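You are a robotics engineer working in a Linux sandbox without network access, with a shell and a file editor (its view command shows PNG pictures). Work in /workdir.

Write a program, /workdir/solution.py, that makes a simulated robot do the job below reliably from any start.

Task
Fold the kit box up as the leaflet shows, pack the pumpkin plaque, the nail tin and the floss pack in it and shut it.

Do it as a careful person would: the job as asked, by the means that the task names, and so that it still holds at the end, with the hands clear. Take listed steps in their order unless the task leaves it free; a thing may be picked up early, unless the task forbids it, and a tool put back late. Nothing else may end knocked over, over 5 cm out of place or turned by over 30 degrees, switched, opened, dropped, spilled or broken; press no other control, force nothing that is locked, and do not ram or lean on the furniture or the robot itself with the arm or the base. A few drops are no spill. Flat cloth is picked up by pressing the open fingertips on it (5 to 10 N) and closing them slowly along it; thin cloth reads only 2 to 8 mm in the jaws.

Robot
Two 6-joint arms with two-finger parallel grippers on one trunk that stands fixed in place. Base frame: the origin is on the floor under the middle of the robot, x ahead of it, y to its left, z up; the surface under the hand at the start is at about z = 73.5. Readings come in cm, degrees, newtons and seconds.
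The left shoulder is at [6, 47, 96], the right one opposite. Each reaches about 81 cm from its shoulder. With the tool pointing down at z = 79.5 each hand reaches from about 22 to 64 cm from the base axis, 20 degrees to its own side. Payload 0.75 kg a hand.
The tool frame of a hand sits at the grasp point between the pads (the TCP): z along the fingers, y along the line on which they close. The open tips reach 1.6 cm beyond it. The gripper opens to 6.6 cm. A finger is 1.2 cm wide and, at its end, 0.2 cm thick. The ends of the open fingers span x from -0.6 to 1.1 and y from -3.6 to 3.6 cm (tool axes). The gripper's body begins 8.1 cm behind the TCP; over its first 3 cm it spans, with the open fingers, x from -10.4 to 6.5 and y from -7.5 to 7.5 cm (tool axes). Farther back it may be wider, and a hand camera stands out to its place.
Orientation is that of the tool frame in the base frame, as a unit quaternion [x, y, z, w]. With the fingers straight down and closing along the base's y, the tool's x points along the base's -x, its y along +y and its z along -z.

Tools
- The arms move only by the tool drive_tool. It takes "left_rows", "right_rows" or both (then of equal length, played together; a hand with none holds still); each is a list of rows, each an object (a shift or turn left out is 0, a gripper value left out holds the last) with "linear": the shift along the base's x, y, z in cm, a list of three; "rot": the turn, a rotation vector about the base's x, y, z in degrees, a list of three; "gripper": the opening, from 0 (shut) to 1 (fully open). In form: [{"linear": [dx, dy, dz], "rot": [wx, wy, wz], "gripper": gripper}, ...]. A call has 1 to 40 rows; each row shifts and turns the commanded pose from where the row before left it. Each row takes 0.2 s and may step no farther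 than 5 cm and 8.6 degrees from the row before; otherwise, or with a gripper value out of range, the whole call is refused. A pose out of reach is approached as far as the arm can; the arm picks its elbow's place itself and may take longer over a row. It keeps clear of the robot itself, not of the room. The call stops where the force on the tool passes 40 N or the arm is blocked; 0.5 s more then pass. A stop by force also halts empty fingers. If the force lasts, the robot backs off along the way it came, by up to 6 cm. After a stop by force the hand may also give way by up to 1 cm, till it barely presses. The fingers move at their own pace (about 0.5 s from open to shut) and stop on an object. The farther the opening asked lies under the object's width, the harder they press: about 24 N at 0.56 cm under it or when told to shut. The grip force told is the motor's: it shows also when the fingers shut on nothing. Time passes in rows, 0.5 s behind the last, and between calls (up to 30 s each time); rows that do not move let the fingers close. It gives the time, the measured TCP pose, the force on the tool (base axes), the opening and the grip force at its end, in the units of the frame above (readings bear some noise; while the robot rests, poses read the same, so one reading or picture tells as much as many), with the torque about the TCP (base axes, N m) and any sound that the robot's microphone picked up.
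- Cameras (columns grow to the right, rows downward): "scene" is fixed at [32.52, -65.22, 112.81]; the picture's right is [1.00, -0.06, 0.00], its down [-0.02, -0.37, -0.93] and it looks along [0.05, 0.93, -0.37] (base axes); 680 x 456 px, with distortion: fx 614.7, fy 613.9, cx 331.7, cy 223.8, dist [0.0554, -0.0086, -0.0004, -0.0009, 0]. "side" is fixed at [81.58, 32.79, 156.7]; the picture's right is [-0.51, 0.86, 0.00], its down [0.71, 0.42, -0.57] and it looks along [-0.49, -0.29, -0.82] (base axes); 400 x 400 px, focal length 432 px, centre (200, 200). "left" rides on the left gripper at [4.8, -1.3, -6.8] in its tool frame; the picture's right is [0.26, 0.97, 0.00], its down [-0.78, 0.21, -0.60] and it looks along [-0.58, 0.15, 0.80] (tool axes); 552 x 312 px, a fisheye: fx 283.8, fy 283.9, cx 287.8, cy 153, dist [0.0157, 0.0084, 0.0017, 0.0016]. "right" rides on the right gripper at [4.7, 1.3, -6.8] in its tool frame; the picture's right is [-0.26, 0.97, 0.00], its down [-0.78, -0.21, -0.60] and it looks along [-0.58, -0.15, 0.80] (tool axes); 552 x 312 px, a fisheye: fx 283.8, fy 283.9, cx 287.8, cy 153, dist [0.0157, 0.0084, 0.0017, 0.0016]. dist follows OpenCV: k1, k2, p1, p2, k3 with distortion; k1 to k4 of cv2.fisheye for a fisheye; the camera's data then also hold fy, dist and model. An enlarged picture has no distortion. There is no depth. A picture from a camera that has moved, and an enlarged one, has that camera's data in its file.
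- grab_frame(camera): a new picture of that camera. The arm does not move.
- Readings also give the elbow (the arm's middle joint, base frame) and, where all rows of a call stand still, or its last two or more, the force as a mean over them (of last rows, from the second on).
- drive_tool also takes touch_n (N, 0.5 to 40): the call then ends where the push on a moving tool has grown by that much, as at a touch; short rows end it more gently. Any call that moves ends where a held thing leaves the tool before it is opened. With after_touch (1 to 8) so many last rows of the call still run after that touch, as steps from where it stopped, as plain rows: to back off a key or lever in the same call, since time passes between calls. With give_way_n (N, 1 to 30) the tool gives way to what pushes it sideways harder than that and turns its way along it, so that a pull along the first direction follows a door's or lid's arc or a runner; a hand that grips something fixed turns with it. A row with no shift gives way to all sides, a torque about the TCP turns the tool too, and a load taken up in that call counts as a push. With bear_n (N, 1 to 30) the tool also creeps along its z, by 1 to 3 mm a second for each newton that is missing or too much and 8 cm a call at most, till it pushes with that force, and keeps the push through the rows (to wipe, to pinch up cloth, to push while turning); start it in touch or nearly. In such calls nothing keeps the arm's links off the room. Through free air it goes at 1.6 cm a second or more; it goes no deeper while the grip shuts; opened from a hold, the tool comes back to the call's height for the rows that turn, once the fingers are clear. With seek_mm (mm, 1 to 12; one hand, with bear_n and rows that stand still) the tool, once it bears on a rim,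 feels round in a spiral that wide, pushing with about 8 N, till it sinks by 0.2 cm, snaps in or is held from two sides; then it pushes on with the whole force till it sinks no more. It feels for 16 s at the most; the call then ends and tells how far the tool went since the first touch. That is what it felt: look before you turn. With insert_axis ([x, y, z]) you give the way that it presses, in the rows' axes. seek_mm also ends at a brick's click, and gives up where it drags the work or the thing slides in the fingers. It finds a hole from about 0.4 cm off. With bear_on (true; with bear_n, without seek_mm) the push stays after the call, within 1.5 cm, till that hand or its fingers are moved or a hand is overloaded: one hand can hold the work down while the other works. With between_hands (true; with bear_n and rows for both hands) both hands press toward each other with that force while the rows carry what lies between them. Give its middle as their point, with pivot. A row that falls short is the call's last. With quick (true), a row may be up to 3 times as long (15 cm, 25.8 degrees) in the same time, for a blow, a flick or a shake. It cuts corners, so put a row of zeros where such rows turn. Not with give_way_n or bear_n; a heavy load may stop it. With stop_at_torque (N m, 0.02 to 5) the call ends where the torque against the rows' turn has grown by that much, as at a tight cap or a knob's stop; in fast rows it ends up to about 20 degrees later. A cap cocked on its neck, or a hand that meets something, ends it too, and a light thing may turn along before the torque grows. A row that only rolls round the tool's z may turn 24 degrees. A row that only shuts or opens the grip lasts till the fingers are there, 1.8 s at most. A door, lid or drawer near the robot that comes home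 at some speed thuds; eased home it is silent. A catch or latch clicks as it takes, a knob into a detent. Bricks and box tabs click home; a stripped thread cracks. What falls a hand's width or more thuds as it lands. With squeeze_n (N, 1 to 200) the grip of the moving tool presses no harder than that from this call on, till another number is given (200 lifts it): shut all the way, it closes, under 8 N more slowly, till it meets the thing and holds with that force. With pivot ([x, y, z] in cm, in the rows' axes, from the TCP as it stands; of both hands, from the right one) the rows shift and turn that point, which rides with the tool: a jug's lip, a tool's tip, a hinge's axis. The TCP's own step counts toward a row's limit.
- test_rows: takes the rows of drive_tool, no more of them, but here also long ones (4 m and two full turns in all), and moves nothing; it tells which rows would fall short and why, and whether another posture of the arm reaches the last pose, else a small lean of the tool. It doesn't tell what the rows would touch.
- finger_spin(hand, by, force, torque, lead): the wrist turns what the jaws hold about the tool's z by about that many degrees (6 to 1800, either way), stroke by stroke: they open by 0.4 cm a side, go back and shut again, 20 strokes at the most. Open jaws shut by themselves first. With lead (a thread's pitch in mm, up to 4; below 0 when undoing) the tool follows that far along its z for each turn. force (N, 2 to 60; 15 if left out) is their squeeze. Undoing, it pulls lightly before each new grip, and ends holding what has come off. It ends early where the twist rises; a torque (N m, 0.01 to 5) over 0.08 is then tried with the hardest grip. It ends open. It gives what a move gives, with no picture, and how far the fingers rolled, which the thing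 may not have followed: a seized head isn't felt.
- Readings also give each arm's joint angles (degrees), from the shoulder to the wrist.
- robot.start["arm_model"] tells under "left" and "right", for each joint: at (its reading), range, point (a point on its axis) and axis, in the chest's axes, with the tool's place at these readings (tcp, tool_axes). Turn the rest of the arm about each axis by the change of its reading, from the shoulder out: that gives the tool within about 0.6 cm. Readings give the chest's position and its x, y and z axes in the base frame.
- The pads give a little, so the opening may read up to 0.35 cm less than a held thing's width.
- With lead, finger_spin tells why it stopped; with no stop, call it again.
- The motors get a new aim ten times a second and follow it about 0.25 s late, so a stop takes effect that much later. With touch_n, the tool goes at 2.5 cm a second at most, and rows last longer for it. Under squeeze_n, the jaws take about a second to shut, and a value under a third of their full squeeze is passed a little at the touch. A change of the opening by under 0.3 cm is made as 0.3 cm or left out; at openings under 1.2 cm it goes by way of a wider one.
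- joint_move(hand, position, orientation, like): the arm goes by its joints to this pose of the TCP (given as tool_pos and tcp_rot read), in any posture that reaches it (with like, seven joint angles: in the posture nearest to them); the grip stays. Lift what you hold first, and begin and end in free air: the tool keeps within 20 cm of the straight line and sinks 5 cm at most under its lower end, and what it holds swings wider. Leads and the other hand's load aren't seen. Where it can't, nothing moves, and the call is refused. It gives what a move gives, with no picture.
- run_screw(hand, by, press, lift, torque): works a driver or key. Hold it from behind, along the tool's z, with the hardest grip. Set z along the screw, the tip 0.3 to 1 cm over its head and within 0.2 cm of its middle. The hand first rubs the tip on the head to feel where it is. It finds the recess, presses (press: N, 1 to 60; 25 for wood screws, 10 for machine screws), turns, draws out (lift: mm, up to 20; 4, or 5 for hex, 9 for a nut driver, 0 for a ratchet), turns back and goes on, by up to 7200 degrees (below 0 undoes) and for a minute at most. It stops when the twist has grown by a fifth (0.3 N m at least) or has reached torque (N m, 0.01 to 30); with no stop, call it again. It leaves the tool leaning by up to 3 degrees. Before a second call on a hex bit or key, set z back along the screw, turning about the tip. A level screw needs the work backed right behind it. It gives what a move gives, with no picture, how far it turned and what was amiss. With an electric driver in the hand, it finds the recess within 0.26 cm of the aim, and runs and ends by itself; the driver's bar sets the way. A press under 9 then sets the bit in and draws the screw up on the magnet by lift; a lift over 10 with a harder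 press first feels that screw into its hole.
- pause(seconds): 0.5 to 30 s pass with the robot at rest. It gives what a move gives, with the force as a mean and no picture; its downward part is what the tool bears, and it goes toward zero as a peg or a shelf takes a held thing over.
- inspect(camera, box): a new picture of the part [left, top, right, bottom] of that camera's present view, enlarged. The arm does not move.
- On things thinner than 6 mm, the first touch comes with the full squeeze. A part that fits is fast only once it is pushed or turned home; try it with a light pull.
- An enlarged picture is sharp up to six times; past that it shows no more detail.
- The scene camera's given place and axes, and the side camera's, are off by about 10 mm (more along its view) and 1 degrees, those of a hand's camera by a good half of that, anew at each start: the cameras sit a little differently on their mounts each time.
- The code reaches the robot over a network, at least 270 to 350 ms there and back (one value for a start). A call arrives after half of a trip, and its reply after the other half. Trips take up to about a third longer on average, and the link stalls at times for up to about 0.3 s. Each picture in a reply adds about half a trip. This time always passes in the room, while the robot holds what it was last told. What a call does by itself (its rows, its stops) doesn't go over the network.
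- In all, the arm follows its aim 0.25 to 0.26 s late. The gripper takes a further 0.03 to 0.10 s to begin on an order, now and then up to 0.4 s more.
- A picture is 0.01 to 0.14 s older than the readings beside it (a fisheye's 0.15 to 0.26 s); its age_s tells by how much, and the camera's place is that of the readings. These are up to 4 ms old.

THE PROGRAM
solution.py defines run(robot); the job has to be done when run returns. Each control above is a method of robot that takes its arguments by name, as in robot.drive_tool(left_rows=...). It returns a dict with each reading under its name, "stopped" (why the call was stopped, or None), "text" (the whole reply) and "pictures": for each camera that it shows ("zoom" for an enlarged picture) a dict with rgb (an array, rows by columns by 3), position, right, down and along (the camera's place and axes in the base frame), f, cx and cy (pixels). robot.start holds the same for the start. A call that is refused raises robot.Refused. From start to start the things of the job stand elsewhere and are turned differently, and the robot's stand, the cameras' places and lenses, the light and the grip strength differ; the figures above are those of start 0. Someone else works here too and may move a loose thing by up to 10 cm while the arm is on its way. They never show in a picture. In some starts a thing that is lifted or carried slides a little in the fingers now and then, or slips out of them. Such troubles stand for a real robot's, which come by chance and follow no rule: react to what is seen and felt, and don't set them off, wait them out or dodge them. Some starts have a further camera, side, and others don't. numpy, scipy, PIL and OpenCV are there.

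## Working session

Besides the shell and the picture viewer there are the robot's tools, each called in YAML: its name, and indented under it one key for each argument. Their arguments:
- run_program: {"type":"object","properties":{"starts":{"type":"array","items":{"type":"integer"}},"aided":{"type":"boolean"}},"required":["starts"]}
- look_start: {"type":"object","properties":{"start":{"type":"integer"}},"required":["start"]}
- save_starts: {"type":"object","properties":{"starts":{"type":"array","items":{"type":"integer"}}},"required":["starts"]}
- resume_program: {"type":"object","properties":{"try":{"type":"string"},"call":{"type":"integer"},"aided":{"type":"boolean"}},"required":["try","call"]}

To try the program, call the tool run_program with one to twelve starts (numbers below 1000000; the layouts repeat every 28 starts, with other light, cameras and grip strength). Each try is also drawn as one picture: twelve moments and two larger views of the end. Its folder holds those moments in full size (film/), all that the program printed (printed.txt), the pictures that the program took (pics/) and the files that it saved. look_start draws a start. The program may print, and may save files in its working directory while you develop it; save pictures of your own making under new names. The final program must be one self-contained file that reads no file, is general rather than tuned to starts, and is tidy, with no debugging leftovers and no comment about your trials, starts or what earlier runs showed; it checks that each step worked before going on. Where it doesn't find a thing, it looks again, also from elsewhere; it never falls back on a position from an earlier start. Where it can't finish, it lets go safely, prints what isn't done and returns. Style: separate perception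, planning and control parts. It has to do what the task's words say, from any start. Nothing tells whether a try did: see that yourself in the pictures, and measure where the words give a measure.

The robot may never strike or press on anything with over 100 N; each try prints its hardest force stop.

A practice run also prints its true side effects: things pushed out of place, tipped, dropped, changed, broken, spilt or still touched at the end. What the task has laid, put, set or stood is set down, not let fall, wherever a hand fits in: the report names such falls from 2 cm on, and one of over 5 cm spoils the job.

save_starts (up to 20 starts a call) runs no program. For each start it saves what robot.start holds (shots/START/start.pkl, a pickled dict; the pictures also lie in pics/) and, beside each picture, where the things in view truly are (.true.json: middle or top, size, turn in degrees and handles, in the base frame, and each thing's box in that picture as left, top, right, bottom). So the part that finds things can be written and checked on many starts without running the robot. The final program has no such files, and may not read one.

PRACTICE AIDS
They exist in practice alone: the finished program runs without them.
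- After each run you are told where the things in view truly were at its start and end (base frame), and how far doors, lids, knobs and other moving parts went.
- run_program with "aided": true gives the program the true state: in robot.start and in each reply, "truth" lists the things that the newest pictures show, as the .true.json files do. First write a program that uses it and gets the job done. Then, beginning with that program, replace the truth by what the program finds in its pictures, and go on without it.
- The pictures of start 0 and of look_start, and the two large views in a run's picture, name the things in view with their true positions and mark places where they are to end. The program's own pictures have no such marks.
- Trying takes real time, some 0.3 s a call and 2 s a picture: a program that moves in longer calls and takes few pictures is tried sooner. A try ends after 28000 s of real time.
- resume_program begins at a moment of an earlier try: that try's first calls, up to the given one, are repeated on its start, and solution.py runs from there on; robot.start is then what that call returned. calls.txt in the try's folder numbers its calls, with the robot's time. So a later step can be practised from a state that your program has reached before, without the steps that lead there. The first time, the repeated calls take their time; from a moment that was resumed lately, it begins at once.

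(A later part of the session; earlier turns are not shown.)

```bash
cd /workdir && cat old/src/h_crease.py old/use_a.py old/use_b.py old/use_c.py
```

```text
# ---------------------------------------------------------------- planning: strokes that fold a panel up from the table
FLOOR = 0.2
FACE_LEAN = 5.0


def set_after(angle):
    """The angle that a crease springs back to."""
    return max(0.62 * (angle - 14), 0)


class Crease:
    """Poses of a hand that works across a hinge whose parent panel lies flat.

    The inner finger stands on the parent, inset from the hinge, and holds the blank down; the outer one
    moves the panel. The hand leans inward about the inner finger's end. flip tells which finger is the inner one.
    """

    def __init__(self, box, hinge, flip):
        panel = PANELS[hinge]
        self.frame = box @ frame(np.column_stack([-panel.outward, np.cross(Z, -panel.outward), Z]), panel.hinge)
        self.flip, self.depth = flip, panel.depth

    def step(self, inset, lean, opening, asked=None, press=0, height=FLOOR, skew=0):
        axes = turn(Y, lean) @ turn(Z, skew) @ turn(X, skew) @ downward(-90 * self.flip)
        at = np.array([-FINGER_HALF_WIDTH * np.sign(skew), opening / 2, 0]) * self.flip
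        return Step(self.frame @ frame(axes, (inset, 0, height) - axes @ at), asked, -press * Z, at)

    def inset_for(self, angle):
        """The widest inset at which the open fingers take the panel between them."""
        out, up = self.depth * np.cos(np.radians(angle)), self.depth * np.sin(np.radians(angle))
        return min(6.15 - out - 0.1 * (angle > 5), self.depth + 0.7)

    def closing_way(self, inset, first, last, max_lean):
        """Angles, leans and openings by which the outer finger takes the panel from first as near to last as it can."""
        way, inner = [], np.array([inset, FLOOR])
        for angle in np.linspace(first, last, int((last - first) / 5) + 2):
            c, s = np.cos(np.radians(angle)), np.sin(np.radians(angle))
            along, outward = np.array([-c, s]), np.array([-s, -c])
            tip, edge = (r * along + HALF_CARD * outward - inner for r in (2.8, self.depth))
            lean = np.clip(min(angle - 72, np.degrees(np.arctan2(tip[1], -tip[0]))), 0, max_lean)
            closing, finger = turn(Z, -lean)[:2, :2].T
            opening = -edge @ closing - edge @ finger * np.tan(np.radians(FACE_LEAN))
            if angle - lean > 90 - FACE_LEAN:
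                opening = (inner @ outward - HALF_CARD) / (closing @ outward)
                if (inner - opening * closing) @ along < 2.0 or edge @ closing > -0.2:
                    break
            way.append((angle, lean, opening))
        return way
def ang(h):
    n={'inner':'inner wall','flap':'lid flap','left wing':'left lid wing','right wing':'right lid wing','front':'front wall','top':'wall top','back':'back wall'}.get(h,h)
    t=DEV['truth'].get('kit box '+n,{}); return round(t.get('now',-99)) if t.get('n',0)>=DEV['n'] else '?'
def brief(a,c,h,skew=0):
    at=c.step(0,0,a.opening(),skew=skew).at; p=apply(inv(c.frame)@a.pose(),at)
    return f"| {ang(h)}{'+'+str(ang('top')) if h=='inner' else ''} u{p[0]:.1f} w{a.opening():.1f} g{a.reading('grip_force'):.0f} N{a.force()[2]:.0f}"
def land(a, c, inset, lean, N, skew=0):
    d=.8*(inset>2.2); a.move(Step(c.step(inset-d, lean, OPEN, height=6.5, skew=skew).pose, OPEN), Step(c.step(inset-d, lean, OPEN, height=1.2, skew=skew).pose), Step(c.step(inset, lean, OPEN, height=1.2, skew=skew).pose, OPEN), rest=1, squeeze=200); a.trim(); a.excess *= 0
    a.bear(c.step(inset, lean, OPEN, skew=skew), c.step(inset, lean, OPEN, press=N*.5, skew=skew), speed=.6)
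def unwind(a, c, inset, lean, skew=0):
    w = a.opening(); a.excess *= 0
    ws = np.r_[w, w, np.linspace(w, OPEN, 8)[1:], OPEN]; leans = lean*np.r_[1, .9, np.linspace(.9, 0, 9)[1:]]
    a.move(*[c.step(inset, l, x, asked, 12, skew=skew) for l, x, asked in zip(leans, ws, [None]*3+list(ws[2:]))],
           c.step(inset, 0, OPEN, OPEN, 0, skew=skew), c.step(inset, 0, OPEN, height=7, skew=skew))
def roll(a,c,h,inset,tops,N,skew,log):
    for d in tops:
        w = a.opening(); a.bear(c.step(inset, d, w, w-.7, N, skew=skew), spin=2.5); log+=[brief(a,c,h,skew)]
    note(*log, a.excess); unwind(a, c, inset, d, skew)
def scoop(a, c, h, N=25, F=12, skew=0):
    inset = c.inset_for(0); S = lambda lean, w, asked=None, n=N: c.step(inset, lean, w, asked, n, skew=skew)
    load = lambda: a.torque_about(S(0, a.opening()).at) @ c.frame[:3,1]
    log=[h,'scoop']
    lean = -1.2; land(a, c, inset, lean, N, skew=skew)
    while lean > -7:
        lean -= .6; a.bear(S(lean, OPEN, n=.7*N), rest=1)
        if load() > .4: break
    for k in range(4):
        lean += .8 if k==0 else .3; a.bear(S(lean, OPEN))
        if load() < .2: break
    a.bear(S(lean, 6.3, 5.2), rest=5, squeeze=4)
    for k in range(6):
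        lean -= .4; a.bear(S(lean, 6.3))
        if load() > .5: break
    a.bear(S(lean+2.5, 6.3),spin=1); a.bear(S(lean+2.5, 6.3), rest=3, squeeze=F)
    roll(a,c,h,inset,(5,14,24,35,46),N,skew,log)
def hoist(a,c,h,angle,N=22):
    inset=c.inset_for(angle); land(a,c,inset,0,N); log=[h,'hoist',inset]
    a.bear(c.step(inset,0,OPEN,None,N)); a.bear(c.step(inset,0,6.0,5.2,N),rest=4,squeeze=12)
    roll(a,c,h,inset,(14,30,46),N,0,log)
def close(a,c,h,angle,target,max_lean=38,N=20):
    inset=c.inset_for(angle); way=c.closing_way(inset,angle,target,max_lean); land(a,c,inset,0,N); log=[h,'close',inset]
    for part in np.array_split(np.array(way),3):
        a.bear(*[c.step(inset,lean,w-.15,w-.5,N) for _,lean,w in part],rest=1); log+=[brief(a,c,h),f'({part[-1,0]:.0f},{part[-1,1]:.0f},{part[-1,2]:.1f})']
    note(*log); a.excess *= 0; back=[w for w in way[::-2] if w[0]>=min(110,way[-1][0])]
    a.move(*[c.step(inset,lean,w,w,14) for _,lean,w in back]); unwind(a,c,inset,back[-1][1]); return way[-1][0]
def fold(job,h,flip,target,want):
    a=job.left; c=Crease(job.box,h,flip); a.travel(c.step(2,15,OPEN,height=11).pose,OPEN,floor=TABLE+10); job.observe(a)
    for k in range(6):
        c=Crease(job.box,h,flip); angle=job.angles.get(h,0)
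        if angle>want: break
        a.move(Step(c.step(c.inset_for(angle),0,OPEN,height=7).pose))
        if angle<3: scoop(a,c,h)
        elif angle<30: hoist(a,c,h,angle)
        else: close(a,c,h,angle,target)
        true_angles(job)
        a.move(Step(c.step(2,15,OPEN,height=11).pose),rest=1); job.observe(a,{h:(0,120)}); true_angles(job)
def slide(job, goal):
    a=job.left; R=downward(-90); d=np.r_[unit(np.array(goal)-job.box[:2,3]),0]; G=lambda B,z,N=0,f=0:Step(B@frame(R,(0,0,z+.15)),OPEN,N*(f*d-Z))
    a.travel(G(job.box,1.5).pose,OPEN); a.trim(); a.move(G(job.box,0),G(job.box,0,12),speed=.7,rest=1)
    job.box=lying(*goal,place_of(job.box)[2]); a.move(G(job.box,0,14,.3),speed=1,rest=1); st(a,'slid'); a.move(G(job.box,0),G(job.box,3))
def peek(job, target=(0,0,0), ranges=None, att=(0,20,0), d=24):
    a=job.left; a.travel(a.viewpoint(apply(job.box,target),downward(*att),d),OPEN,floor=TABLE+10); return job.observe(a,ranges)
class Corner:
    def __init__(self, box, ear, flip):
        s, t = np.sign(PANELS[ear].hinge[:2])
        self.box, self.flip = box, flip
        self.origin, self.axes = np.array([s*7.65, t*7.35]), np.diag([-s, -t])
    def step(self, anchor, point, press=0, height=FLOOR, lean=5, bias=0, tilt=0):
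        a, p = (self.origin + self.axes @ v for v in (anchor, point))
        d = a - p; w = min(np.linalg.norm(d)/np.cos(np.radians(lean)), OPEN); heading = np.degrees(np.arctan2(d[1], d[0]))
        way = np.r_[unit(d), 0]; hand = np.linalg.det(self.axes)
        axes = turn(way, tilt*hand) @ downward(heading - 90*self.flip, lean, heading); at = np.array([0, w/2*self.flip, 0])
        height = height + FINGER_HALF_WIDTH*np.sin(np.radians(abs(tilt)))
        return Step(self.box @ frame(axes, (*a, height) - axes @ at), w + bias, -press*Z, at)
def polar(theta, r): return r*np.array([np.sin(np.radians(theta)), -np.cos(np.radians(theta))])
def sweep(job, h, N=22, parts=4, end_u=2.7):
    a = job.left; side = h.split()[0]+' side'; t0 = job.angles.get(h, 0); n = polar(t0+90, 1); thales = t0 < 33
    start = polar(t0, 3.0 if thales else 5.2) - n*(max(5*np.cos(np.radians(job.angles[side]))*n[0], 0) + .5); anchor = start + OPEN*n
    way = [(start, 2, 0)]
    if thales:
        for t in np.arange(t0-4, 175, 5.):
            m = polar(t+90, 1); w = anchor@m + .1
            if w < .55: break
            way.append((anchor - w*m, 3, 0))
    else:
        for t in np.arange(t0-4, 175, 6.):
            p = polar(t, np.interp(t-t0, (0, 30, 100), (5.2, 4.4, 4.0)))
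            if t > 110 and (np.linalg.norm(p-anchor) > OPEN or p[0] < end_u): break
            way.append((p, np.interp(t-t0, (0, 30), (3, 9)), 0))
    best = None
    for flip in (1, -1):
        c = Corner(job.box, h, flip); room = a.leeway([c.step(anchor, p, lean=l, tilt=x).pose for p, l, x in way])
        if best is None or room > best[0]: best = (room, c)
    c = best[1]; S = lambda i, **k: c.step(anchor, way[i][0], lean=way[i][1], tilt=way[i][2], **k)
    high = c.step(anchor-1.2*n, start-1.2*n, height=6.5, lean=2, tilt=way[0][2])
    a.travel(high.pose, OPEN, floor=TABLE+7); a.trim(); a.move(S(0, height=1.2), rest=1); a.trim(); a.excess *= 0
    a.bear(S(0), S(0, press=N*.5), speed=.6); a.bear(S(0, press=N)); log = [h, c.flip, best[0], ang(h), ang(side)]
    for part in np.array_split(np.arange(1, len(way)), parts):
        a.bear(*[S(i, press=N) for i in part], rest=1); log += ['|', way[part[-1]][0].round(1), ang(h), ang(side), f'w{a.opening():.1f}/{S(part[-1]).opening:.1f} g{a.reading("grip_force"):.0f}']
    note(*log); a.excess *= 0
    back = list(range(len(way)-1, 1, -2))+[1]
    a.move(*[S(i, press=14) for i in back], S(1)); a.move(S(1, height=7))
def tuck(job, h, N=22):
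    a = job.left; side = h.split()[0]+' side'; t0 = job.angles[h]; n = polar(t0+90, 1)
    start = polar(t0, 4.2) - .8*n; anchor = np.array([6.3, min(3.2, start[1]+np.sqrt(6.5**2-(6.3-start[0])**2))])
    way = [(start, 2)] + [(polar(t, np.interp(t, (t0, 170), (4.2, 3.7))), np.interp(t, (t0, 110, 160), (3, 8, 22))) for t in np.linspace(t0-4, 172, 19)]
    room, flip = max((a.leeway([Corner(job.box, h, f).step(anchor, p, lean=l).pose for p, l in way]), f) for f in (1, -1)); c = Corner(job.box, h, flip)
    S = lambda i, **k: c.step(anchor, way[i][0], lean=way[i][1], **k)
    a.travel(S(0, height=7).pose, OPEN, floor=TABLE+7); a.trim(); a.move(S(0, height=1.2), rest=1); a.trim(); a.excess *= 0
    a.bear(S(0), S(0, press=N*.5), speed=.6); a.bear(S(0, press=N)); log = [h, c.flip, room, ang(h), ang(side)]
    for part in np.array_split(np.arange(1, len(way)), 4):
        a.bear(*[S(i, press=N) for i in part], rest=1); log += ['|', ang(h), ang(side), f'w{a.opening():.1f}/{S(part[-1]).opening:.1f}']
    note(*log); a.excess *= 0
    a.move(*[S(i, press=10) for i in list(range(len(way)-1, 1, -2))+[1]], S(1)); a.move(S(1, height=7))
def face_pose(box, angles, h, r, lean, flip, along=0):
    """Hand with its ends on panel h, r from the hinge; lean is the fingers' angle to the panel."""
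    P = PANELS[h]; F = box @ panel_frames(angles)[h]
    local = frame(np.column_stack([-P.outward, np.cross(Z, -P.outward), Z]), P.hinge)
    return F @ local @ frame(turn(Y, -90 + lean) @ downward(-90*flip), (-r, along, 0))
def haul(job, goal, h='left side'):
    a = job.left; goal = lying(*goal)
    G = lambda B, f, r=3.6: face_pose(B, job.angles, f[0], r, 3, f[1])
    room, f = max((a.leeway([G(job.box, f), G(goal, f)]), f) for f in [(h, s) for s in (1, -1) for h in ('left side', 'right side')])
    a.travel(G(job.box, f, 7), 3.4, floor=TABLE+10); a.trim(); a.move(Step(G(job.box, f)), rest=1); a.move(Step(G(job.box, f), 0), rest=4, squeeze=15)
    w = a.opening(); a.move(Step(G(goal, f)), rest=1, speed=1.5, spin=4); job.box = goal
    a.move(Step(G(goal, f), 3.0), rest=1); a.move(Step(G(goal, f, 8))); note('hauled', room, w)
def nudge(job, h, N=14):
    a = job.left; angle = job.angles[h]
    best = max((a.leeway([Crease(job.box, h, f).step(3.5, 0, 6).pose]), f) for f in (1, -1)); c = Crease(job.box, h, best[1]); inset = c.inset_for(angle)-.3
    a.travel(c.step(inset, 0, OPEN, height=7).pose, OPEN, floor=TABLE+7); land(a, c, inset, 2, N)
    a.bear(c.step(inset, 2, OPEN, None, N), *[c.step(inset, 2, w, w, N) for w in np.linspace(OPEN, inset+.1, 5)], rest=1); note('nudge', best)
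    a.move(*[c.step(inset, 2, w, w, N) for w in np.linspace(inset+.1, OPEN, 4)], c.step(inset, 2, OPEN), c.step(inset, 2, OPEN, height=7))
def crease_for(job, h, top=46):
    a = job.left
    room, f = max((a.leeway([Crease(job.box, h, f).step(1, l, 6).pose for l in (0, top/2, top)]), f) for f in (1, -1)); c = Crease(job.box, h, f)
    if h == 'inner': c.depth = 4.98
    c.room = room; return c
```

```bash
cd /workdir && cat old/use_d.py old/use_e.py old/use_f.py; cat tools/dev.py tools/e.py tools/mk.py tools/off.py; cat tools/py tools/lg
```

```text
def pin(job, point, lean=30, N=25):
    a = job.left; p = np.r_[point, FLOOR+.1]
    G = lambda yaw, z=0: job.box @ frame(downward(yaw, lean, 90), p + z*Z)
    room, yaw = max((a.leeway([G(y)]), y) for y in (0, 180))
    a.travel(G(yaw, 1.5), 0.2, floor=TABLE+9); a.trim(); a.excess *= 0
    a.bear(Step(G(yaw)), Step(G(yaw), None, -N*.6*Z), speed=.6); a.bear(Step(G(yaw), None, -N*Z)); note('pin', room, a.force())
def unpin(job):
    a = job.left; p = a.aim(); a.move(Step(p), Step(frame(origin=2*Z)@p), Step(frame(origin=9*Z+job.box[:3,1]*3)@p))
def heading2(d): return np.array([-np.cos(np.radians(d)), np.sin(np.radians(d))])
def roll_step(c, front, top, inner, r, lean, w, fx=0, fz=0):
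    way = front+top+inner; I = 5.31*heading2(front) + .68*heading2(front+top); E = I + 4.98*heading2(way)
    flank = max(way, 114+lean); tip = E - (4.98-r)*heading2(flank) + np.interp(way, (150, 230), (.35, .15))*heading2(flank-90)
    snug = (tip[0]+.15)/np.cos(np.radians(lean))
    if way > 160: w = snug + w
    s = c.step(tip[0], lean, w, w, height=tip[1]); return s._replace(push=c.frame[:3,:3]@(fx,0,fz))
def between(keys, n):
    keys = np.array(keys, float); return [a+(b-a)*t for a,b in zip(keys,keys[1:]) for t in np.arange(1,n+1)/n]
def front_log(a, c):
    s = c.step(0,0,a.opening()); p = apply(inv(c.frame)@a.pose(), s.at); e = apply(inv(c.frame)@a.aim(), s.at); F = (c.frame[:3,:3].T@a.force()).round()
    return f"|{ang('front')},{ang('top')},{ang('inner')} s{ang('left side')},{ang('right side')} e{ang('left front ear')},{ang('right front ear')} p{p[::2].round(1)} d{(p-e)[::2].round(1)} F{F[::2]} w{a.opening():.1f} g{a.reading('grip_force'):.0f}"
def tipstep(c, along, x, z, lean, fx=0, fz=0):
    return Step(c.frame@frame(turn(Y,lean)@downward(-90*c.flip),(x,-along,z)), 0, c.frame[:3,:3]@(fx,0,-fz))
def tiplog(a,c): return f"{(inv(c.frame)@a.pose())[[0,2],3].round(1)} F{(c.frame[:3,:3].T@a.force()).round()[::2]}"
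def lock_front(job, xr=3, xl=-3.5):
    a, b = job.right, job.left; i0 = job.angles['inner']
    def on(front, top, inner, r, lean, fx=0, fz=0):
        way = front+top+inner; E = 5.31*heading2(front) + .68*heading2(front+top) + 4.98*heading2(way)
        flank = max(way, 114+lean); return (*(E - (4.98-r)*heading2(flank) + .35*heading2(flank-90)), lean, fx, fz)
    U = [on(0,0,i0,3.4,-30), on(8,4,i0+9,3.4,-30), on(25,8,48,3.3,-30,2), on(45,9,52,3.3,-30,3), on(68,9,52,3.3,-30,3), on(45,3,i0,3.3,-32), on(15,0,i0,3.3,-40)]
    W = [on(15,0,i0,1,-50), on(35,0,i0,1,-50), on(55,2,i0+2,1,-50,2), on(75,3,i0+4,1,-50,2), on(91,4,i0+6,1,-50,3,1), (1.6,6.5,-50,3,4), (2.0,5.8,-50,3,8), (2.0,5.5,-50,3,18)]
    room, f = max((a.leeway([tipstep(Crease(job.box,'front',f), xr, *w).pose for w in U+W]), f) for f in (1,-1)); c = Crease(job.box,'front',f)
    V = [(4.6,8,38,0,0),(4.4,4.6,38,0,3),(4.05,3.6,38,-2,4),(3.1,2.55,38,-4,4),(1.85,1.85,38,-6,3),(1.0,1.5,38,-8,3)]
    room2, f2 = max((b.leeway([tipstep(Crease(job.box,'front',f), xl, *w).pose for w in V]), f) for f in (1,-1)); d = Crease(job.box,'front',f2); note('room', room, f, room2, f2)
    R = lambda w: tipstep(c, xr, *w); L = lambda w: tipstep(d, xl, *w); log = lambda: note(front_log(a,c).split(' p')[0], 'R', tiplog(a,c), 'L', tiplog(b,c))
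    first = R(U[0]); first = first._replace(pose=frame(origin=-job.box[:3,1]*1.2)@first.pose)
    a.travel(frame(origin=4*Z)@first.pose, 0); a.move(first, rest=1); a.trim()
    for part in (U[:5], U[5:]+W[:1], W[1:4], W[4:5], W[5:6], W[6:7], W[7:]): a.move(*map(R,part), speed=.8, rest=1); log()
    p = b.aim(); b.move(Step(p), Step(frame(origin=2*Z)@p), L((8.5,8,38)), L(V[0]), rest=1); b.trim(); log(); save(job,'held')
    for w in V[1:]: b.move(L(w), speed=.6, rest=1); log()
    for N in (24,30): a.move(R((2.2,5.1,-50,5,N)), rest=2); log()
    b.move(L((1.0,1.2,38,-12,9)), rest=2); log()
    b.move(L((1.2,1.5,38)), *[L(w[:3]) for w in V[-2::-1]], L((8,10,38))); log()
    a.move(R((2.1,5.5,-50)), R((1.5,7.5,-50)), R((-3,11,-45))); log()
def lid_log(job, tag=''):
    t = DEV['truth']; g = lambda k: round(t.get('kit box '+k, {}).get('now', -99)); B = inv(job.box)
    note(tag, f"b{ang('back')} l{ang('lid')} f{ang('flap')} w{ang('left wing')},{ang('right wing')} e{ang('left back ear')},{ang('right back ear')}", 'L', (B@job.left.pose())[1:3,3].round(1), (B[:3,:3]@job.left.force()).round(), 'R', (B[:3,:3]@job.right.force()).round())
def hold_ridge(job, x=0, N=20):
    a = job.right; W = [(0.5,9,-50),(1.8,6.3,-50),(2.0,5.4,-50,0,6),(2.0,5.1,-50,1,N)]
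    room, f = max((a.leeway([tipstep(Crease(job.box,'front',f), x, *w).pose for w in W]), f) for f in (1,-1)); c = Crease(job.box,'front',f)
    a.travel(tipstep(c,x,*W[0]).pose, 0); a.trim(); a.move(*[tipstep(c,x,*w) for w in W[1:]], speed=.8, rest=1); note('hold', room, f); job.hold = (f, x)
def leave_ridge(job):
    a = job.right; f, x = job.hold; c = Crease(job.box,'front',f); a.move(*[tipstep(c,x,*w) for w in [(2,5.3,-50),(1.6,6.2,-50),(-3,7.5,-50),(-6,12,-40)]])
def lift_lid(job, h='left wing', top=92):
    a = job.left; s = np.sign(PANELS[h].hinge[0])
    def G(theta, flip, r=2.4):
        p = face_pose(np.eye(4), {h: job.angles[h]}, h, r, 0, flip); tip = p[:3,3]
        return job.box @ about(PANELS['back'].hinge, X, theta) @ about(tip, X, -38) @ p
    room, f = max((a.leeway([G(t, f) for t in range(0, top, 15)]), f) for f in (1,-1)); note('lift', room, f)
    back = lambda p, d: p @ frame(origin=-d*Z)
    a.travel(back(G(0,f),6), 3.0, floor=TABLE+10); a.trim(); a.move(Step(G(0,f)), rest=1); a.move(Step(G(0,f),0), rest=4, squeeze=15); lid_log(job, a.opening())
    for lo, hi in ((0,10),(10,20),(20,35),(35,55),(55,75),(75,top)):
        a.move(*[Step(G(t,f)) for t in np.linspace(lo,hi,5)[1:]], rest=1); lid_log(job, hi)
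    a.move(*[Step(G(t,f)) for t in np.linspace(top,55,9)], rest=1); lid_log(job)
    a.move(Step(G(55,f),3), rest=2); a.move(Step(back(G(55,f),7)), rest=1); lid_log(job)
def lid_step(job, yaw, b, l, s, lean, N=0, x=0):
    t = np.radians(b+l); d, n = np.array([0,np.cos(t),np.sin(t)]), np.array([0,np.sin(t),-np.cos(t)])
    off = .15 + .48*abs(np.cos(np.radians(b+l-90+lean))) + max(0, (14.25-s)*np.tan(np.radians(17-(b+l-90+lean))))
    P = np.array([x, 7.65+5.3*np.cos(np.radians(b)), 5.3*np.sin(np.radians(b))]) + s*d + off*n
    return Step(job.box @ frame(downward(yaw, lean, 90), P), OPEN, job.box[:3,:3]@(-N*n))
def push_lid(job):
    a = job.left; W = [(36,0,10.5,45),(48,0,10.5,45),(60,0,10,45),(70,1,9,45),(80,2,8,45),(88,5,7,45,2),(90,14,6,42,3),(90,25,5.5,35,3),(90,40,5.5,25,2),(90,50,6,18,2),(90,58,6.5,15,2),(90,66,7.5,12,1),(90,73,8.5,8,1),(90,80,9.5,5,1),(90,86,10,0,1),(90,90,10.5,0,6),(90,90,10.5,0,14),(90,90,10.5,0,24)]
    room, yaw = max((a.leeway([lid_step(job, y, *w).pose for w in W]), y) for y in (90,-90)); note("push", room, yaw); job.yaw = yaw
    first = lid_step(job, yaw, *W[0]).pose
    a.travel(first @ frame(origin=-7*Z), OPEN, floor=TABLE+24); a.move(Step(first), rest=1); a.trim()
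    for k, w in enumerate(W[1:]):
        a.move(lid_step(job, yaw, *w), speed=1.2, rest=1); lid_log(job, w[:2])
        if w[1] == 58: leave_ridge(job); lid_log(job); save(job, 'nearly')
    a.move(lid_step(job, yaw, 90,90,10.5,0), Step(frame(origin=6*Z)@lid_step(job, yaw, 90,90,10.5,0).pose), rest=1); lid_log(job)
def bend_back(job, h, goal):
    a = job.left; G = lambda t, f, r=2.6: face_pose(job.box, {h: t}, h, r, 0, f); t0 = job.angles[h]
    room, f = max((a.leeway([G(t0, f), G(goal, f)]), f) for f in (1,-1))
    a.travel(G(t0, f, 7), 2.5, floor=TABLE+10); a.trim(); a.move(Step(G(t0, f)), rest=1); a.move(Step(G(t0, f), 0), rest=4, squeeze=20)
    a.move(*[Step(G(t, f), None, -4*Z) for t in np.linspace(t0, goal, 6)], rest=1); a.move(Step(G(goal, f), 2.5), rest=2); a.move(Step(G(goal, f, 8)), rest=1); lid_log(job, room)
def push_lid(job):
    a = job.left; W = [(36,0,10.5,45),(60,0,10,45),(80,2,8,45),(90,14,6,42,3),(90,40,5.5,25,2),(90,58,6.5,15,2),(90,66,7,12,2),(90,72,7.5,10,3),(90,76,8,8,3),(90,79,8,6,3),(90,83,8.5,4,4),(90,87,9,2,5),(90,90,9.5,0,6),(90,90,9.5,0,14),(90,90,9.5,0,24)]
    room, yaw = max((a.leeway([lid_step(job, y, *w).pose for w in W]), y) for y in (90,-90)); note("push", room, yaw); job.yaw = yaw
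    first = lid_step(job, yaw, *W[0]).pose
    a.travel(first @ frame(origin=-7*Z), OPEN, floor=TABLE+24); a.move(Step(first), rest=1); a.trim()
    for k, w in enumerate(W[1:]):
        a.move(lid_step(job, yaw, *w), speed=1.2, rest=1); lid_log(job, w[:2])
        if w[1] == 58: save(job, 'nearly')
        if w[1] == 79: leave_ridge(job); lid_log(job)
    job.link.picture('scene'); end = lid_step(job, yaw, 90,90,9.5,0)
    a.move(end, Step(frame(origin=1*Z)@end.pose), rest=1); lid_log(job); a.move(Step(frame(origin=6*Z)@end.pose), rest=1); lid_log(job)
def leave_ridge(job):
    a = job.right; f, x = job.hold; c = Crease(job.box,'front',f); a.move(*[tipstep(c,x,*w) for w in [(2,5.4,-50),(1.0,5.9,-50),(-1,6.3,-50),(-3,7.5,-50),(-6,12,-40)]], speed=1)
def fold2(job,h,want,target):
    a=job.left; c=crease_for(job,h); note('room',h,c.room,c.flip); a.travel(c.step(2,15,OPEN,height=11).pose,OPEN,floor=TABLE+10); a.look(); true_box(job,(0,.4))
    for k in range(5):
        c=Crease(job.box,h,c.flip); angle=job.angles.get(h,0)
        if angle>want: break
        a.move(Step(c.step(c.inset_for(angle),0,OPEN,height=7).pose))
        if angle<3: scoop(a,c,h)
        elif angle<30: hoist(a,c,h,angle)
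        else: close(a,c,h,angle,target)
        a.move(Step(c.step(2,15,OPEN,height=11).pose),rest=1); a.look(); true_angles(job); true_box(job,(0,.4))
def push_lid(job):
    a = job.left; W = [(36,0,10.5,45),(60,0,10,45),(80,2,8,45),(90,14,6,42,3),(90,35,5.5,28,2),(90,50,6,18,2)]
    room, yaw = max((a.leeway([lid_step(job, y, *w).pose for w in W]), y) for y in (90,-90)); note("push", room, yaw); job.yaw = yaw
    first = lid_step(job, yaw, *W[0]).pose
    a.travel(first @ frame(origin=-7*Z), OPEN, floor=TABLE+24); a.move(Step(first), rest=1); a.trim()
    for w in W[1:]: a.move(lid_step(job, yaw, *w), speed=1.2, rest=1); lid_log(job, w[:2])
    save(job,'nearly')
def shut_lid(job):
    a, b = job.left, job.right; f, x = job.hold; c = Crease(job.box,'front',f); R = lambda *w: tipstep(c,x,*w)
    def L(l, h=4.6, lean=12, N=1): return lid_step(job, job.yaw, 90, l, h/np.sin(np.radians(l)), lean, N)
    b.move(*[R(*w) for w in [(2,5.4,-50),(1.0,5.9,-50),(-1.2,6.5,-55),(-3,8.8,-55)]], speed=1, rest=1); lid_log(job)
    a.move(L(61), speed=.6, rest=1); lid_log(job,61)
    b.move(R(-1,8.8,-55), R(1.0,8.6,-55,4), speed=.6, rest=1); lid_log(job)
    for l, w in ((66,(1.3,7.8)),(70,(1.3,7.2)),(74,(1.2,6.8)),(78,(1.0,6.5))):
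        b.move(R(*w,-55,4,2), speed=.6); a.move(L(l,N=5), speed=.6, rest=1); lid_log(job,l)
    b.move(R(-2,7,-50), R(-6,12,-40), rest=1); lid_log(job); save(job,'in')
    for l, N in ((84,5),(90,5),(90,10),(90,16)): a.move(L(l,N=N), speed=.6, rest=1); lid_log(job,l)
    for l in (90,84,70,50): a.move(L(l,N=0), speed=.6, rest=1); lid_log(job,l)
    job.link.call('pause', seconds=20); lid_log(job)
def together(job, lefts, rights):
    r = job.link.call('drive_tool', left_rows=[job.left.row(s) for s in lefts], right_rows=[job.right.row(s) for s in rights])
    if r['stopped']: raise Trouble(r['stopped'])
def shut_lid(job):
    a, b = job.left, job.right; f, x = job.hold; c = Crease(job.box,'front',f); R = lambda *w: tipstep(c,x,*w); f0 = job.angles['flap']
    def L(l, h=7, lean=12, N=1): return lid_step(job, job.yaw, 90, l, h/np.sin(np.radians(l)), lean, N)
    def F(l, f, N=0, r=2.8):
        p = apply(panel_frames({'back':90,'lid':l,'flap':f})['flap'], (0, 27.2+r, -.35)); n = np.radians(l+f-180)
        return R(p[1]+7.65, p[2], -55, N*np.cos(n), -N*np.sin(n))
    a.move(L(50), L(55), speed=.8, rest=1); lid_log(job,55)
    b.move(*[R(*w) for w in [(2,5.4,-50),(1.0,5.9,-50),(-1.2,6.5,-55),(-3,8.8,-55)]], speed=1, rest=1); lid_log(job)
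    a.move(L(58), speed=.6, rest=1); lid_log(job,58)
    b.move(F(58,f0-15), F(58,f0), F(58,112,4), speed=.6, rest=1); lid_log(job)
    for ls in ((60,62,64,64),(66,68,70,70),(72,74,76,76)):
        together(job, [L(l,N=4) for l in ls], [F(l,112,4) for l in ls]); lid_log(job,ls[-1])
    b.move(R(-2,7,-55), R(-6,12,-40), rest=1); lid_log(job); save(job,'in')
    for l, N in ((84,5),(90,5),(90,10),(90,16)): a.move(L(l,N=N), speed=.6, rest=1); lid_log(job,l)
    for l in (90,84,70,50): a.move(L(l,N=0), speed=.6, rest=1); lid_log(job,l)
    job.link.call('pause', seconds=20); lid_log(job)
def rear_step(job, flip, A, lean, N=0, n=(0,1), w=6.4):
    axes = downward(0 if flip>0 else 180, lean, 90); at = np.array([0, -w/2*flip, 0])
    return Step(job.box @ frame(axes, np.r_[0, A] - axes@at), w, job.box[:3,:3]@np.r_[0, -N*np.array(n)], at)
def on_lid(job, flip, b, l, s, lean, N=0):
    t = np.radians(b+l); d, n = np.array([np.cos(t),np.sin(t)]), np.array([np.sin(t),-np.cos(t)])
    off = .25 + max(0, (14.25-s)*np.tan(np.radians(24-(b+l-90+lean))))
    return rear_step(job, flip, np.array([7.65+5.3*np.cos(np.radians(b)), 5.3*np.sin(np.radians(b))]) + s*d + off*n, lean, N, n if b+l<140 else (0,1))
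def push_lid(job):
    a = job.left; W = [(40,0,11,48),(60,0,10,45),(80,2,8,45),(90,14,6,42,3),(90,35,5.6,40,2),(90,50,5.6,39,2),(90,58,5.6,39,3)]
    room, f = max((a.leeway([on_lid(job, f, *w).pose for w in W]), f) for f in (1,-1)); note("push", room, f); job.flip = f
    first = on_lid(job, f, *W[0]).pose
    a.travel(first @ frame(origin=-7*Z), 6.4, floor=TABLE+24); a.move(Step(first), rest=1); a.trim()
    for w in W[1:]: a.move(on_lid(job, f, *w), speed=1.2, rest=1); lid_log(job, w[:2])
    save(job,'nearly')
def shut_lid(job):
    a, b = job.left, job.right; f, x = job.hold; c = Crease(job.box,'front',f); R = lambda *w: tipstep(c,x,*w); f0 = job.angles['flap']
    def L(l, N=3): return rear_step(job, job.flip, (3.0, 5.3 + 4.65/np.tan(np.radians(l)) + .25/np.sin(np.radians(l))), 39, N)
    def F(l, f, N=0, r=2.8):
        p = apply(panel_frames({'back':90,'lid':l,'flap':f})['flap'], (0, 27.2+r, -.35)); n = np.radians(l+f-180)
        return R(p[1]+7.65, p[2], -55, N*np.cos(n), -N*np.sin(n))
    a.move(L(59), speed=.6, rest=1); lid_log(job,59)
    b.move(*[R(*w) for w in [(2,5.4,-50),(1.0,5.9,-50),(-1.2,6.5,-55),(-3,8.8,-55)]], speed=1, rest=1); lid_log(job)
    b.move(F(59,f0-20), F(59,f0), speed=.6, rest=1); lid_log(job)
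    for g in (80,97,114): b.move(F(59,g,5), speed=.6, rest=1); lid_log(job,g)
    for ls in ((61,63,65,65),(67,69,71,71),(73,75,77,77)):
        together(job, [L(l+2,N=6) for l in ls], [F(l,np.interp(l,(71,77),(114,106)),5) for l in ls]); lid_log(job,ls[-1])
    b.move(R(0,6.6,-55), R(-2,7,-55), R(-6,12,-40), speed=1, rest=1); lid_log(job); save(job,'in')
    for l, N in ((84,6),(90,6),(90,12),(90,18)): a.move(L(l,N=N), speed=.6, rest=1); lid_log(job,l)
    for l in (90,84,70,50): a.move(L(l,N=0), speed=.6, rest=1); lid_log(job,l)
    job.link.call('pause', seconds=20); lid_log(job)


# ======== development wrapper
import pickle, base64, builtins, traceback, zlib, time as _time
np.set_printoptions(precision=2, suppress=True, linewidth=200)
DEV = {'n': 0, 'truth': {}, 't0': _time.time()}
TRUE_NAMES = {'front wall': 'front', 'wall top': 'top', 'inner wall': 'inner', 'back wall': 'back', 'lid flap': 'flap', 'left lid wing': 'left wing', 'right lid wing': 'right wing'}
def true_angles(age=1): return {TRUE_NAMES.get(k[8:], k[8:]): t['now'] for k, t in DEV['truth'].items() if 'now' in t and t['n'] >= DEV['n'] - age}
def true_place(name='kit box'):
    t = DEV['truth'].get(name); return np.r_[t['centre'][:2], t['yaw']] if t else np.full(3, np.nan)
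def short(h): return ''.join(w[0] for w in h.split()) if ' ' in h else h[:2]
def fmt(x):
    if isinstance(x, (float, np.floating)): return f'{x:.1f}'
    if isinstance(x, np.ndarray): return '[' + ' '.join(f'{v:.1f}' for v in x.ravel()) + ']'
    return x
def note(*a):
    with open('log.txt', 'a') as f: builtins.print(DEV['n'], *map(fmt, a), file=f)
class Counted:
    def __init__(s, r): s.r = r; s.start = r.start; s.Refused = r.Refused
    def __getattr__(s, k):
        def f(**kw):
            r = getattr(s.r, k)(**kw); DEV['n'] += 1
            for t in r.get('truth', []): DEV['truth'][t['name']] = {**t, 'n': DEV['n']}
            for key in r:
                if 'sound' in key or 'heard' in key: note('SOUND', r[key])
            if r.get('stopped'): note('STOP', r['stopped'][:110])
            return r
        return f
def wrap(owner, name, after=None, before=None):
    get, put = (globals().__getitem__, globals().__setitem__) if owner is None else (lambda n: getattr(owner, n), lambda n, v: setattr(owner, n, v))
    f = get(name)
    def g(*a, **k):
        if before: before(*a, **k)
        r = f(*a, **k)
        if after: after(r, *a, **k)
        return r
    put(name, g)
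def freeze(x):
    if isinstance(x, View): return ('View!', {**x.__dict__, 'rgb': x.rgb.astype(np.uint8), 'hidden': np.packbits(x.hidden), 'fingers': np.packbits(x.fingers)})
    if isinstance(x, Room): return ('Room!', np.array(x.heights, np.float16))
    if isinstance(x, Calibration): return ('Cal!', (x.side, x.told_lens, x.errors, x.anchor))
    if isinstance(x, dict): return {k: freeze(v) for k, v in x.items()}
    if isinstance(x, list): return [freeze(v) for v in x]
    return x
def thaw(x):
    if isinstance(x, tuple) and len(x) == 2 and isinstance(x[0], str) and x[0].endswith('!'):
        if x[0] == 'Room!': return Room(x[1].astype(float))
        if x[0] == 'Cal!': return Calibration(*x[1])
        v = View.__new__(View); v.__dict__.update(x[1]); v.rgb = v.rgb.astype(np.float32); h, w = v.rgb.shape[:2]
        v.hidden, v.fingers = (np.unpackbits(m)[:h*w].reshape(h, w) > 0 for m in (v.hidden, v.fingers)); return v
    if isinstance(x, dict): return {k: thaw(v) for k, v in x.items()}
    if isinstance(x, list): return [thaw(v) for v in x]
    return x
def record(file, **things):
    with open(file, 'ab') as f: pickle.dump(freeze(dict(n=DEV['n'], truth=dict(DEV['truth']), **things)), f)
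wrap(None, 'fit_rims', after=lambda r, *a: r.share<.9 and note('fit', round(r.share*100), r.count, place_of(r.box), r.box[2,3]-BOX_LEVEL))
wrap(Calibration, 'refined', after=lambda r, c, s, b, f=None: f and note('cal', r[0].errors, r[2], place_of(r[1])-true_place()))
wrap(None, 'find_blank', after=lambda r, *a: note('blank', place_of(r), true_place()))
def run(robot):
    link = Link(Counted(robot)); arms = {s: Arm(link, s) for s in SIGN}; planner = Planner(arms); look = Lookout(arms, planner)
    wrap(Planner, 'route', after=lambda r, p, side, *a: p.margin(side, np.array(r), least_bend=0) < 0 and note('route', p.margin(side, np.array(r)[:, None], least_bend=0)))
    try:
        for a in arms.values(): a.resync()
        views = look.set_up(); record('setup.pkl', views=views, box=look.box, mats=look.mats, room=planner.room, cals={s: a.calibration for s, a in arms.items()}); note('done', _time.time()-DEV['t0'])
    except Exception as e: note('FAIL', repr(e)[:300], [(f.name, f.lineno) for f in traceback.extract_tb(e.__traceback__)][1:])
# mk.py [run call]: joins src + dev + tools/e.py into solution.py, optionally with the state saved at that call; mk.py final: src only
import sys,glob,base64,pickle,zlib
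src=''.join(open(f).read() for f in sorted(glob.glob('/workdir/src/*.py')))
state=''
if len(sys.argv)>2:
    f=glob.glob(f'/workdir/runs/{sys.argv[1]}*/states.pkl')[0]; found=[]
    with open(f,'rb') as h:
        while h.peek(1): found.append(pickle.load(h))
    st=[s for s in found if s['n']<=int(sys.argv[2])][-1]; state=base64.b64encode(zlib.compress(pickle.dumps(st))).decode(); print(f.split('/')[-2],'call',st['n'])
s=src if sys.argv[1:]==['final'] else src+open('/workdir/tools/dev.py').read()+f'\nSTATE = {state!r}\n'+open('/workdir/tools/e.py').read()
compile(s,'solution.py','exec'); open('/workdir/solution.py','w').write(s)
# offline helper: from off import *
import sys,glob,pickle,time,json
sys.path.insert(0,'/workdir/tools')
_src=''.join(open(f).read() for f in sorted(glob.glob('/workdir/src/*.py')))+open('/workdir/tools/dev.py').read()
open('/tmp/joined.py','w').write(_src); exec(compile(_src,'/tmp/joined.py','exec'))
def records(run,file):
    for f in sorted(glob.glob(f'/workdir/runs/{run}*/{file}')):
        with open(f,'rb') as h:
            while h.peek(1):
                r=pickle.load(h); r['run']=f.split('/')[-2]; yield r
def sheet(ims,cols,name='m'):
    ims=[np.clip(i,0,255).astype(np.uint8) for i in ims]
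    while len(ims)%cols: ims.append(ims[0]*0)
    cv2.imwrite(f'/workdir/pics/{name}.png',np.vstack([np.hstack(ims[i:i+cols]) for i in range(0,len(ims),cols)])[...,::-1])
def room_image(room,tag=''):
    h=np.array(room.heights); im=cv2.applyColorMap(np.uint8(np.sqrt(h/27)*255),cv2.COLORMAP_JET)[...,::-1].copy(); im[h==0]=40
    im=cv2.resize(np.ascontiguousarray(im.transpose(1,0,2)[::-1]),None,fx=2,fy=2,interpolation=cv2.INTER_NEAREST); cv2.putText(im,tag,(2,14),0,.5,(255,255,255)); return im
def draw(im,P,col=(255,255,255),closed=1): cv2.polylines(im,[np.int32(np.c_[P[:,0]*4,(70-P[:,1])*4])],closed,col)
def setups():
    for r in records('08[23]','setup.pkl'):
        r=thaw(r); r['all']=r['views']['left']+r['views']['right']; [v.balance() for v in r['all']]; yield r
#!/bin/bash
# runs a script (file or stdin) with tools/off.py loaded; removes the old montage first
rm -f /workdir/pics/m.png; cd /workdir; PYTHONPATH=/workdir/tools:$PYTHONPATH exec python3 -c "from off import *; exec(compile(open(sys.argv[1]).read() if len(sys.argv)>1 else sys.stdin.read(),'script','exec'))" "$@"
#!/bin/bash
# lg [n runs] [grep -v pattern] ; env Q = sed pattern of part names to drop
for d in $(ls -d /workdir/runs/* | tail -${1:-1}); do echo "== $(basename $d)"; grep -v "${2:-^$}" $d/log.txt | sed -E "s/np.float64//g; s/\[ */[/g; s/\. /  /g; s/\.\]/]/g; s/  */ /g; s/ (${Q:-zzz})=[-0-9?]*//g" | cut -c1-${W:-230}; done
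```

```bash
cd /workdir && ls runs/064*/ | head -20; ls runs | tail -8; f=$(ls runs/064*/*.py 2>/dev/null | head -1); echo $f; [ -n "$f" ] && awk '/^def lock_front/{p=1} p' $f | tail -42 | cut -c1-330; cat tools/lay.py | head -14
```

```text
calls.txt
film
film.png
log.txt
pics
printed.txt
solution.py
state_front.pkl
views.pkl
081_start16
082_start13
083_start0
083_start10
083_start11
083_start19
083_start2
083_start6
runs/064_start16/solution.py
def lock_front(job, xr=3, xl=-3.5):
    a, b = job.right, job.left; i0 = job.angles['inner']
    def on(front, top, inner, r, lean, fx=0, fz=0):
        way = front+top+inner; E = 5.31*heading2(front) + .68*heading2(front+top) + 4.98*heading2(way)
        flank = max(way, 114+lean); return (*(E - (4.98-r)*heading2(flank) + .35*heading2(flank-90)), lean, fx, fz)
    U = [on(0,0,i0,3.4,-30), on(8,4,i0+9,3.4,-30), on(25,8,48,3.3,-30,2), on(45,9,52,3.3,-30,3), on(68,9,52,3.3,-30,3), on(45,3,i0,3.3,-32), on(15,0,i0,3.3,-40)]
    W = [on(15,0,i0,1,-50), on(35,0,i0,1,-50), on(55,2,i0+2,1,-50,2), on(75,3,i0+4,1,-50,2), on(91,4,i0+6,1,-50,3,1), (1.6,6.5,-50,3,4), (2.0,5.8,-50,3,8), (2.0,5.5,-50,3,18)]
    room, f = max((a.leeway([tipstep(Crease(job.box,'front',f), xr, *w).pose for w in U+W]), f) for f in (1,-1)); c = Crease(job.box,'front',f)
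    V = [(4.6,8,38,0,0),(4.4,4.6,38,0,3),(4.05,3.6,38,-2,4),(3.1,2.55,38,-4,4),(1.85,1.85,38,-6,3),(1.0,1.5,38,-8,3)]
    room2, f2 = max((b.leeway([tipstep(Crease(job.box,'front',f), xl, *w).pose for w in V]), f) for f in (1,-1)); d = Crease(job.box,'front',f2); note('room', room, f, room2, f2)
    R = lambda w: tipstep(c, xr, *w); L = lambda w: tipstep(d, xl, *w); log = lambda: note(front_log(a,c).split(' p')[0], 'R', tiplog(a,c), 'L', tiplog(b,c))
    first = R(U[0]); first = first._replace(pose=frame(origin=-job.box[:3,1]*1.2)@first.pose)
    a.travel(frame(origin=4*Z)@first.pose, 0); a.move(first, rest=1); a.trim()
    for part in (U[:5], U[5:]+W[:1], W[1:4], W[4:5], W[5:6], W[6:7], W[7:]): a.move(*map(R,part), speed=.8, rest=1); log()
    p = b.aim(); b.move(Step(p), Step(frame(origin=2*Z)@p), L((8.5,8,38)), L(V[0]), rest=1); b.trim(); log(); save(job,'held')
    for w in V[1:]: b.move(L(w), speed=.6, rest=1); log()
    for N in (24,30): a.move(R((2.2,5.1,-50,5,N)), rest=2); log()
    b.move(L((1.0,1.2,38,-12,9)), rest=2); log()
    b.move(L((1.2,1.5,38)), *[L(w[:3]) for w in V[-2::-1]], L((8,10,38))); log()
    a.move(R((2.1,5.5,-50)), R((1.5,7.5,-50)), R((-3,11,-45))); log()
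def experiment(job):
    a, b = job.right, job.left; c = Crease(job.box,'front',1); xr, xl = 3, 0
    R = lambda w: tipstep(c, xr, *w); L = lambda w: tipstep(c, xl, *w); log = lambda: note(front_log(a,c).split(' p')[0], 'R', tiplog(a,c), 'L', tiplog(b,c))
    b.move(L((5.0,7,44)), rest=1); b.trim(); a.move(R((2.0,5.5,-50,6,18)))
    for w in [(4.4,4.6,44,0,3),(4.05,3.6,44,-2,4),(3.1,2.55,44,-4,4),(2.4,2.1,44,-5,3),(1.85,1.85,44,-6,3),(1.4,1.7,44,-6,3),(1.0,1.6,44,-7,3),(1.0,1.6,44,-10,3)]: b.move(L(w), speed=.6, rest=1); log()
    for N in (24,30,34): a.move(R((2.1,5.1,-50,6,N)), rest=2); log()
    job.link.picture('scene'); job.link.picture('left')
    b.move(L((1.5,1.6,44)), L((4,2.5,44)), L((8,10,38))); log()
    a.move(R((2.1,5.5,-50)), R((1.5,7.5,-50)), R((-3,11,-45))); log()
    true_angles(job); job.park(job.right); peek(job); save(job,'front')
import json,glob,pickle,numpy as np,cv2,sys
def proj(p,P):
    R=np.array([p['right'],p['down'],p['along']]); c=(P-np.array(p['position']))@R.T; z=np.maximum(c[...,2:],1e-3); xy=c[...,:2]/z
    r2=(xy**2).sum(-1,keepdims=True); k=list(p.get('dist',[0,0]))
    return xy*(1+k[0]*np.minimum(r2,1)+k[1]*np.minimum(r2,1)**2)*p['f']+[p['cx'],p['cy']]
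def things(s):
    T={}
    for f in glob.glob(f'/workdir/shots/{s}/pics/*.true.json'):
        for t in json.load(open(f))['things']:
            if 'centre' in t: T[t['name'],tuple(t['centre'])]=t
    return list(T.values())
if __name__=='__main__':
  tiles=[]; k=3.4
  for s in range(28):
```

```bash
cd /workdir && W=200 tools/lg 200 2>/dev/null | awk '/^== 064/{p=1} /^== 065/{p=0} p' | head -40
```

```text
== 064_start16
436 |90,31,80 s83,86 e94,91 R [2.1 5.5] F[-1 16] L [4.7 4.4] F[2 4] [36.3,18.5 -4 ls=83 fw=90 rs=86 lfe=94 wt=31 lbe=60 rbe=75 rfe=91 iw=80]
437 |89,39,86 s84,86 e91,91 R [2.1 5.4] F[-2 15] L [4.2 3.4] F[2 2] [36.3,18.5 -4 ls=84 fw=89 rs=86 lfe=91 wt=39 lbe=60 rbe=75 rfe=91 iw=86]
438 |89,40,101 s85,86 e90,91 R [2.1 5.4] F[-5 17] L [3.3 2.5] F[8 6] [36.3,18.5 -4 ls=85 fw=89 rs=86 lfe=90 wt=40 lbe=60 rbe=75 rfe=91 iw=101]
439 |89,46,106 s86,86 e89,89 R [2.1 5.3] F[-3 16] L [2.7 2 ] F[10 5] [36.3,18.5 -4 ls=86 fw=89 rs=86 lfe=89 wt=46 lbe=60 rbe=75 rfe=89 iw=106]
440 |89,51,110 s87,87 e90,90 R [2.1 5.3] F[-2 15] L [1.9 1.9] F[9 5] [36.2,18.4 -4 ls=87 fw=89 rs=87 lfe=90 wt=51 lbe=60 rbe=75 rfe=90 iw=110]
441 |90,58,112 s88,88 e90,90 R [2.1 5.2] F[-2 16] L [1.3 1.6] F[9 3] [36.1,18.3 -4 ls=88 fw=90 rs=88 lfe=90 wt=58 lbe=60 rbe=75 rfe=90 iw=112]
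442 SOUND click, click [35.4,17.5 -2 ls=89 fw=90 rs=89 lfe=90 wt=80 lbe=60 rbe=75 rfe=90 iw=100]
442 |90,80,100 s89,89 e90,90 R [2.3 4.8] F[1 12] L [-0.1 1.6] F[3 2] [35.4,17.5 -2 ls=89 fw=90 rs=89 lfe=90 wt=80 lbe=60 rbe=75 rfe=90 iw=100]
443 |90,81,100 s89,89 e90,90 R [2.3 4.6] F[-2 13] L [-0.8 1.7] F[4 0] [34.8,16.9 1 ls=89 fw=90 rs=89 lfe=90 wt=81 lbe=60 rbe=75 rfe=90 iw=100]
444 |90,81,99 s89,89 e90,90 R [2.4 4.6] F[-3 21] L [-0.8 1.7] F[5 0] [34.8,16.9 2 ls=89 fw=90 rs=89 lfe=90 wt=81 lbe=60 rbe=75 rfe=90 iw=99]
445 |90,84,97 s89,89 e90,90 R [2.3 4.6] F[-0 24] L [-0.8 1.7] F[5 -0] [34.8,16.9 2 ls=89 fw=90 rs=89 lfe=90 wt=84 lbe=60 rbe=75 rfe=90 iw=97]
446 |90,90,91 s89,89 e90,90 R [2.3 4.5] F[3 27] L [-0.9 1.7] F[5 0] [34.8,16.9 2 ls=89 fw=90 rs=89 lfe=90 wt=90 lbe=60 rbe=75 rfe=90 iw=91]
449 |90,92,88 s89,89 e90,? R [2.3 4.5] F[3 27] L [7.9 10.1] F[-0 -2] [34.8,16.9 2 ls=89 fw=90 rs=89 lfe=90 wt=92 lbe=60 rbe=60 rfe=90? iw=88]
450 |90,93,86 s90,90 e90,? R [-2.8 10.6] F[4 -2] L [7.9 10.1] F[-1 -2] [34.8,16.8 2 ls=90 fw=90 rs=90 lfe=90 wt=93 lbe=60 rbe=60 rfe=90? iw=86]
453 seen [36.28 17.77 -3.96] {} 0.15 34 [34.8,16.8 2 ls=90 fw=90 rs=90 lfe=90 wt=93 lbe=60 rbe=60 rfe=90? iw=86]
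453 SAVE front [34.8,16.8 2 ls=90 fw=90 rs=90 lfe=90 wt=93 lbe=60 rbe=60 rfe=90? iw=86]
```

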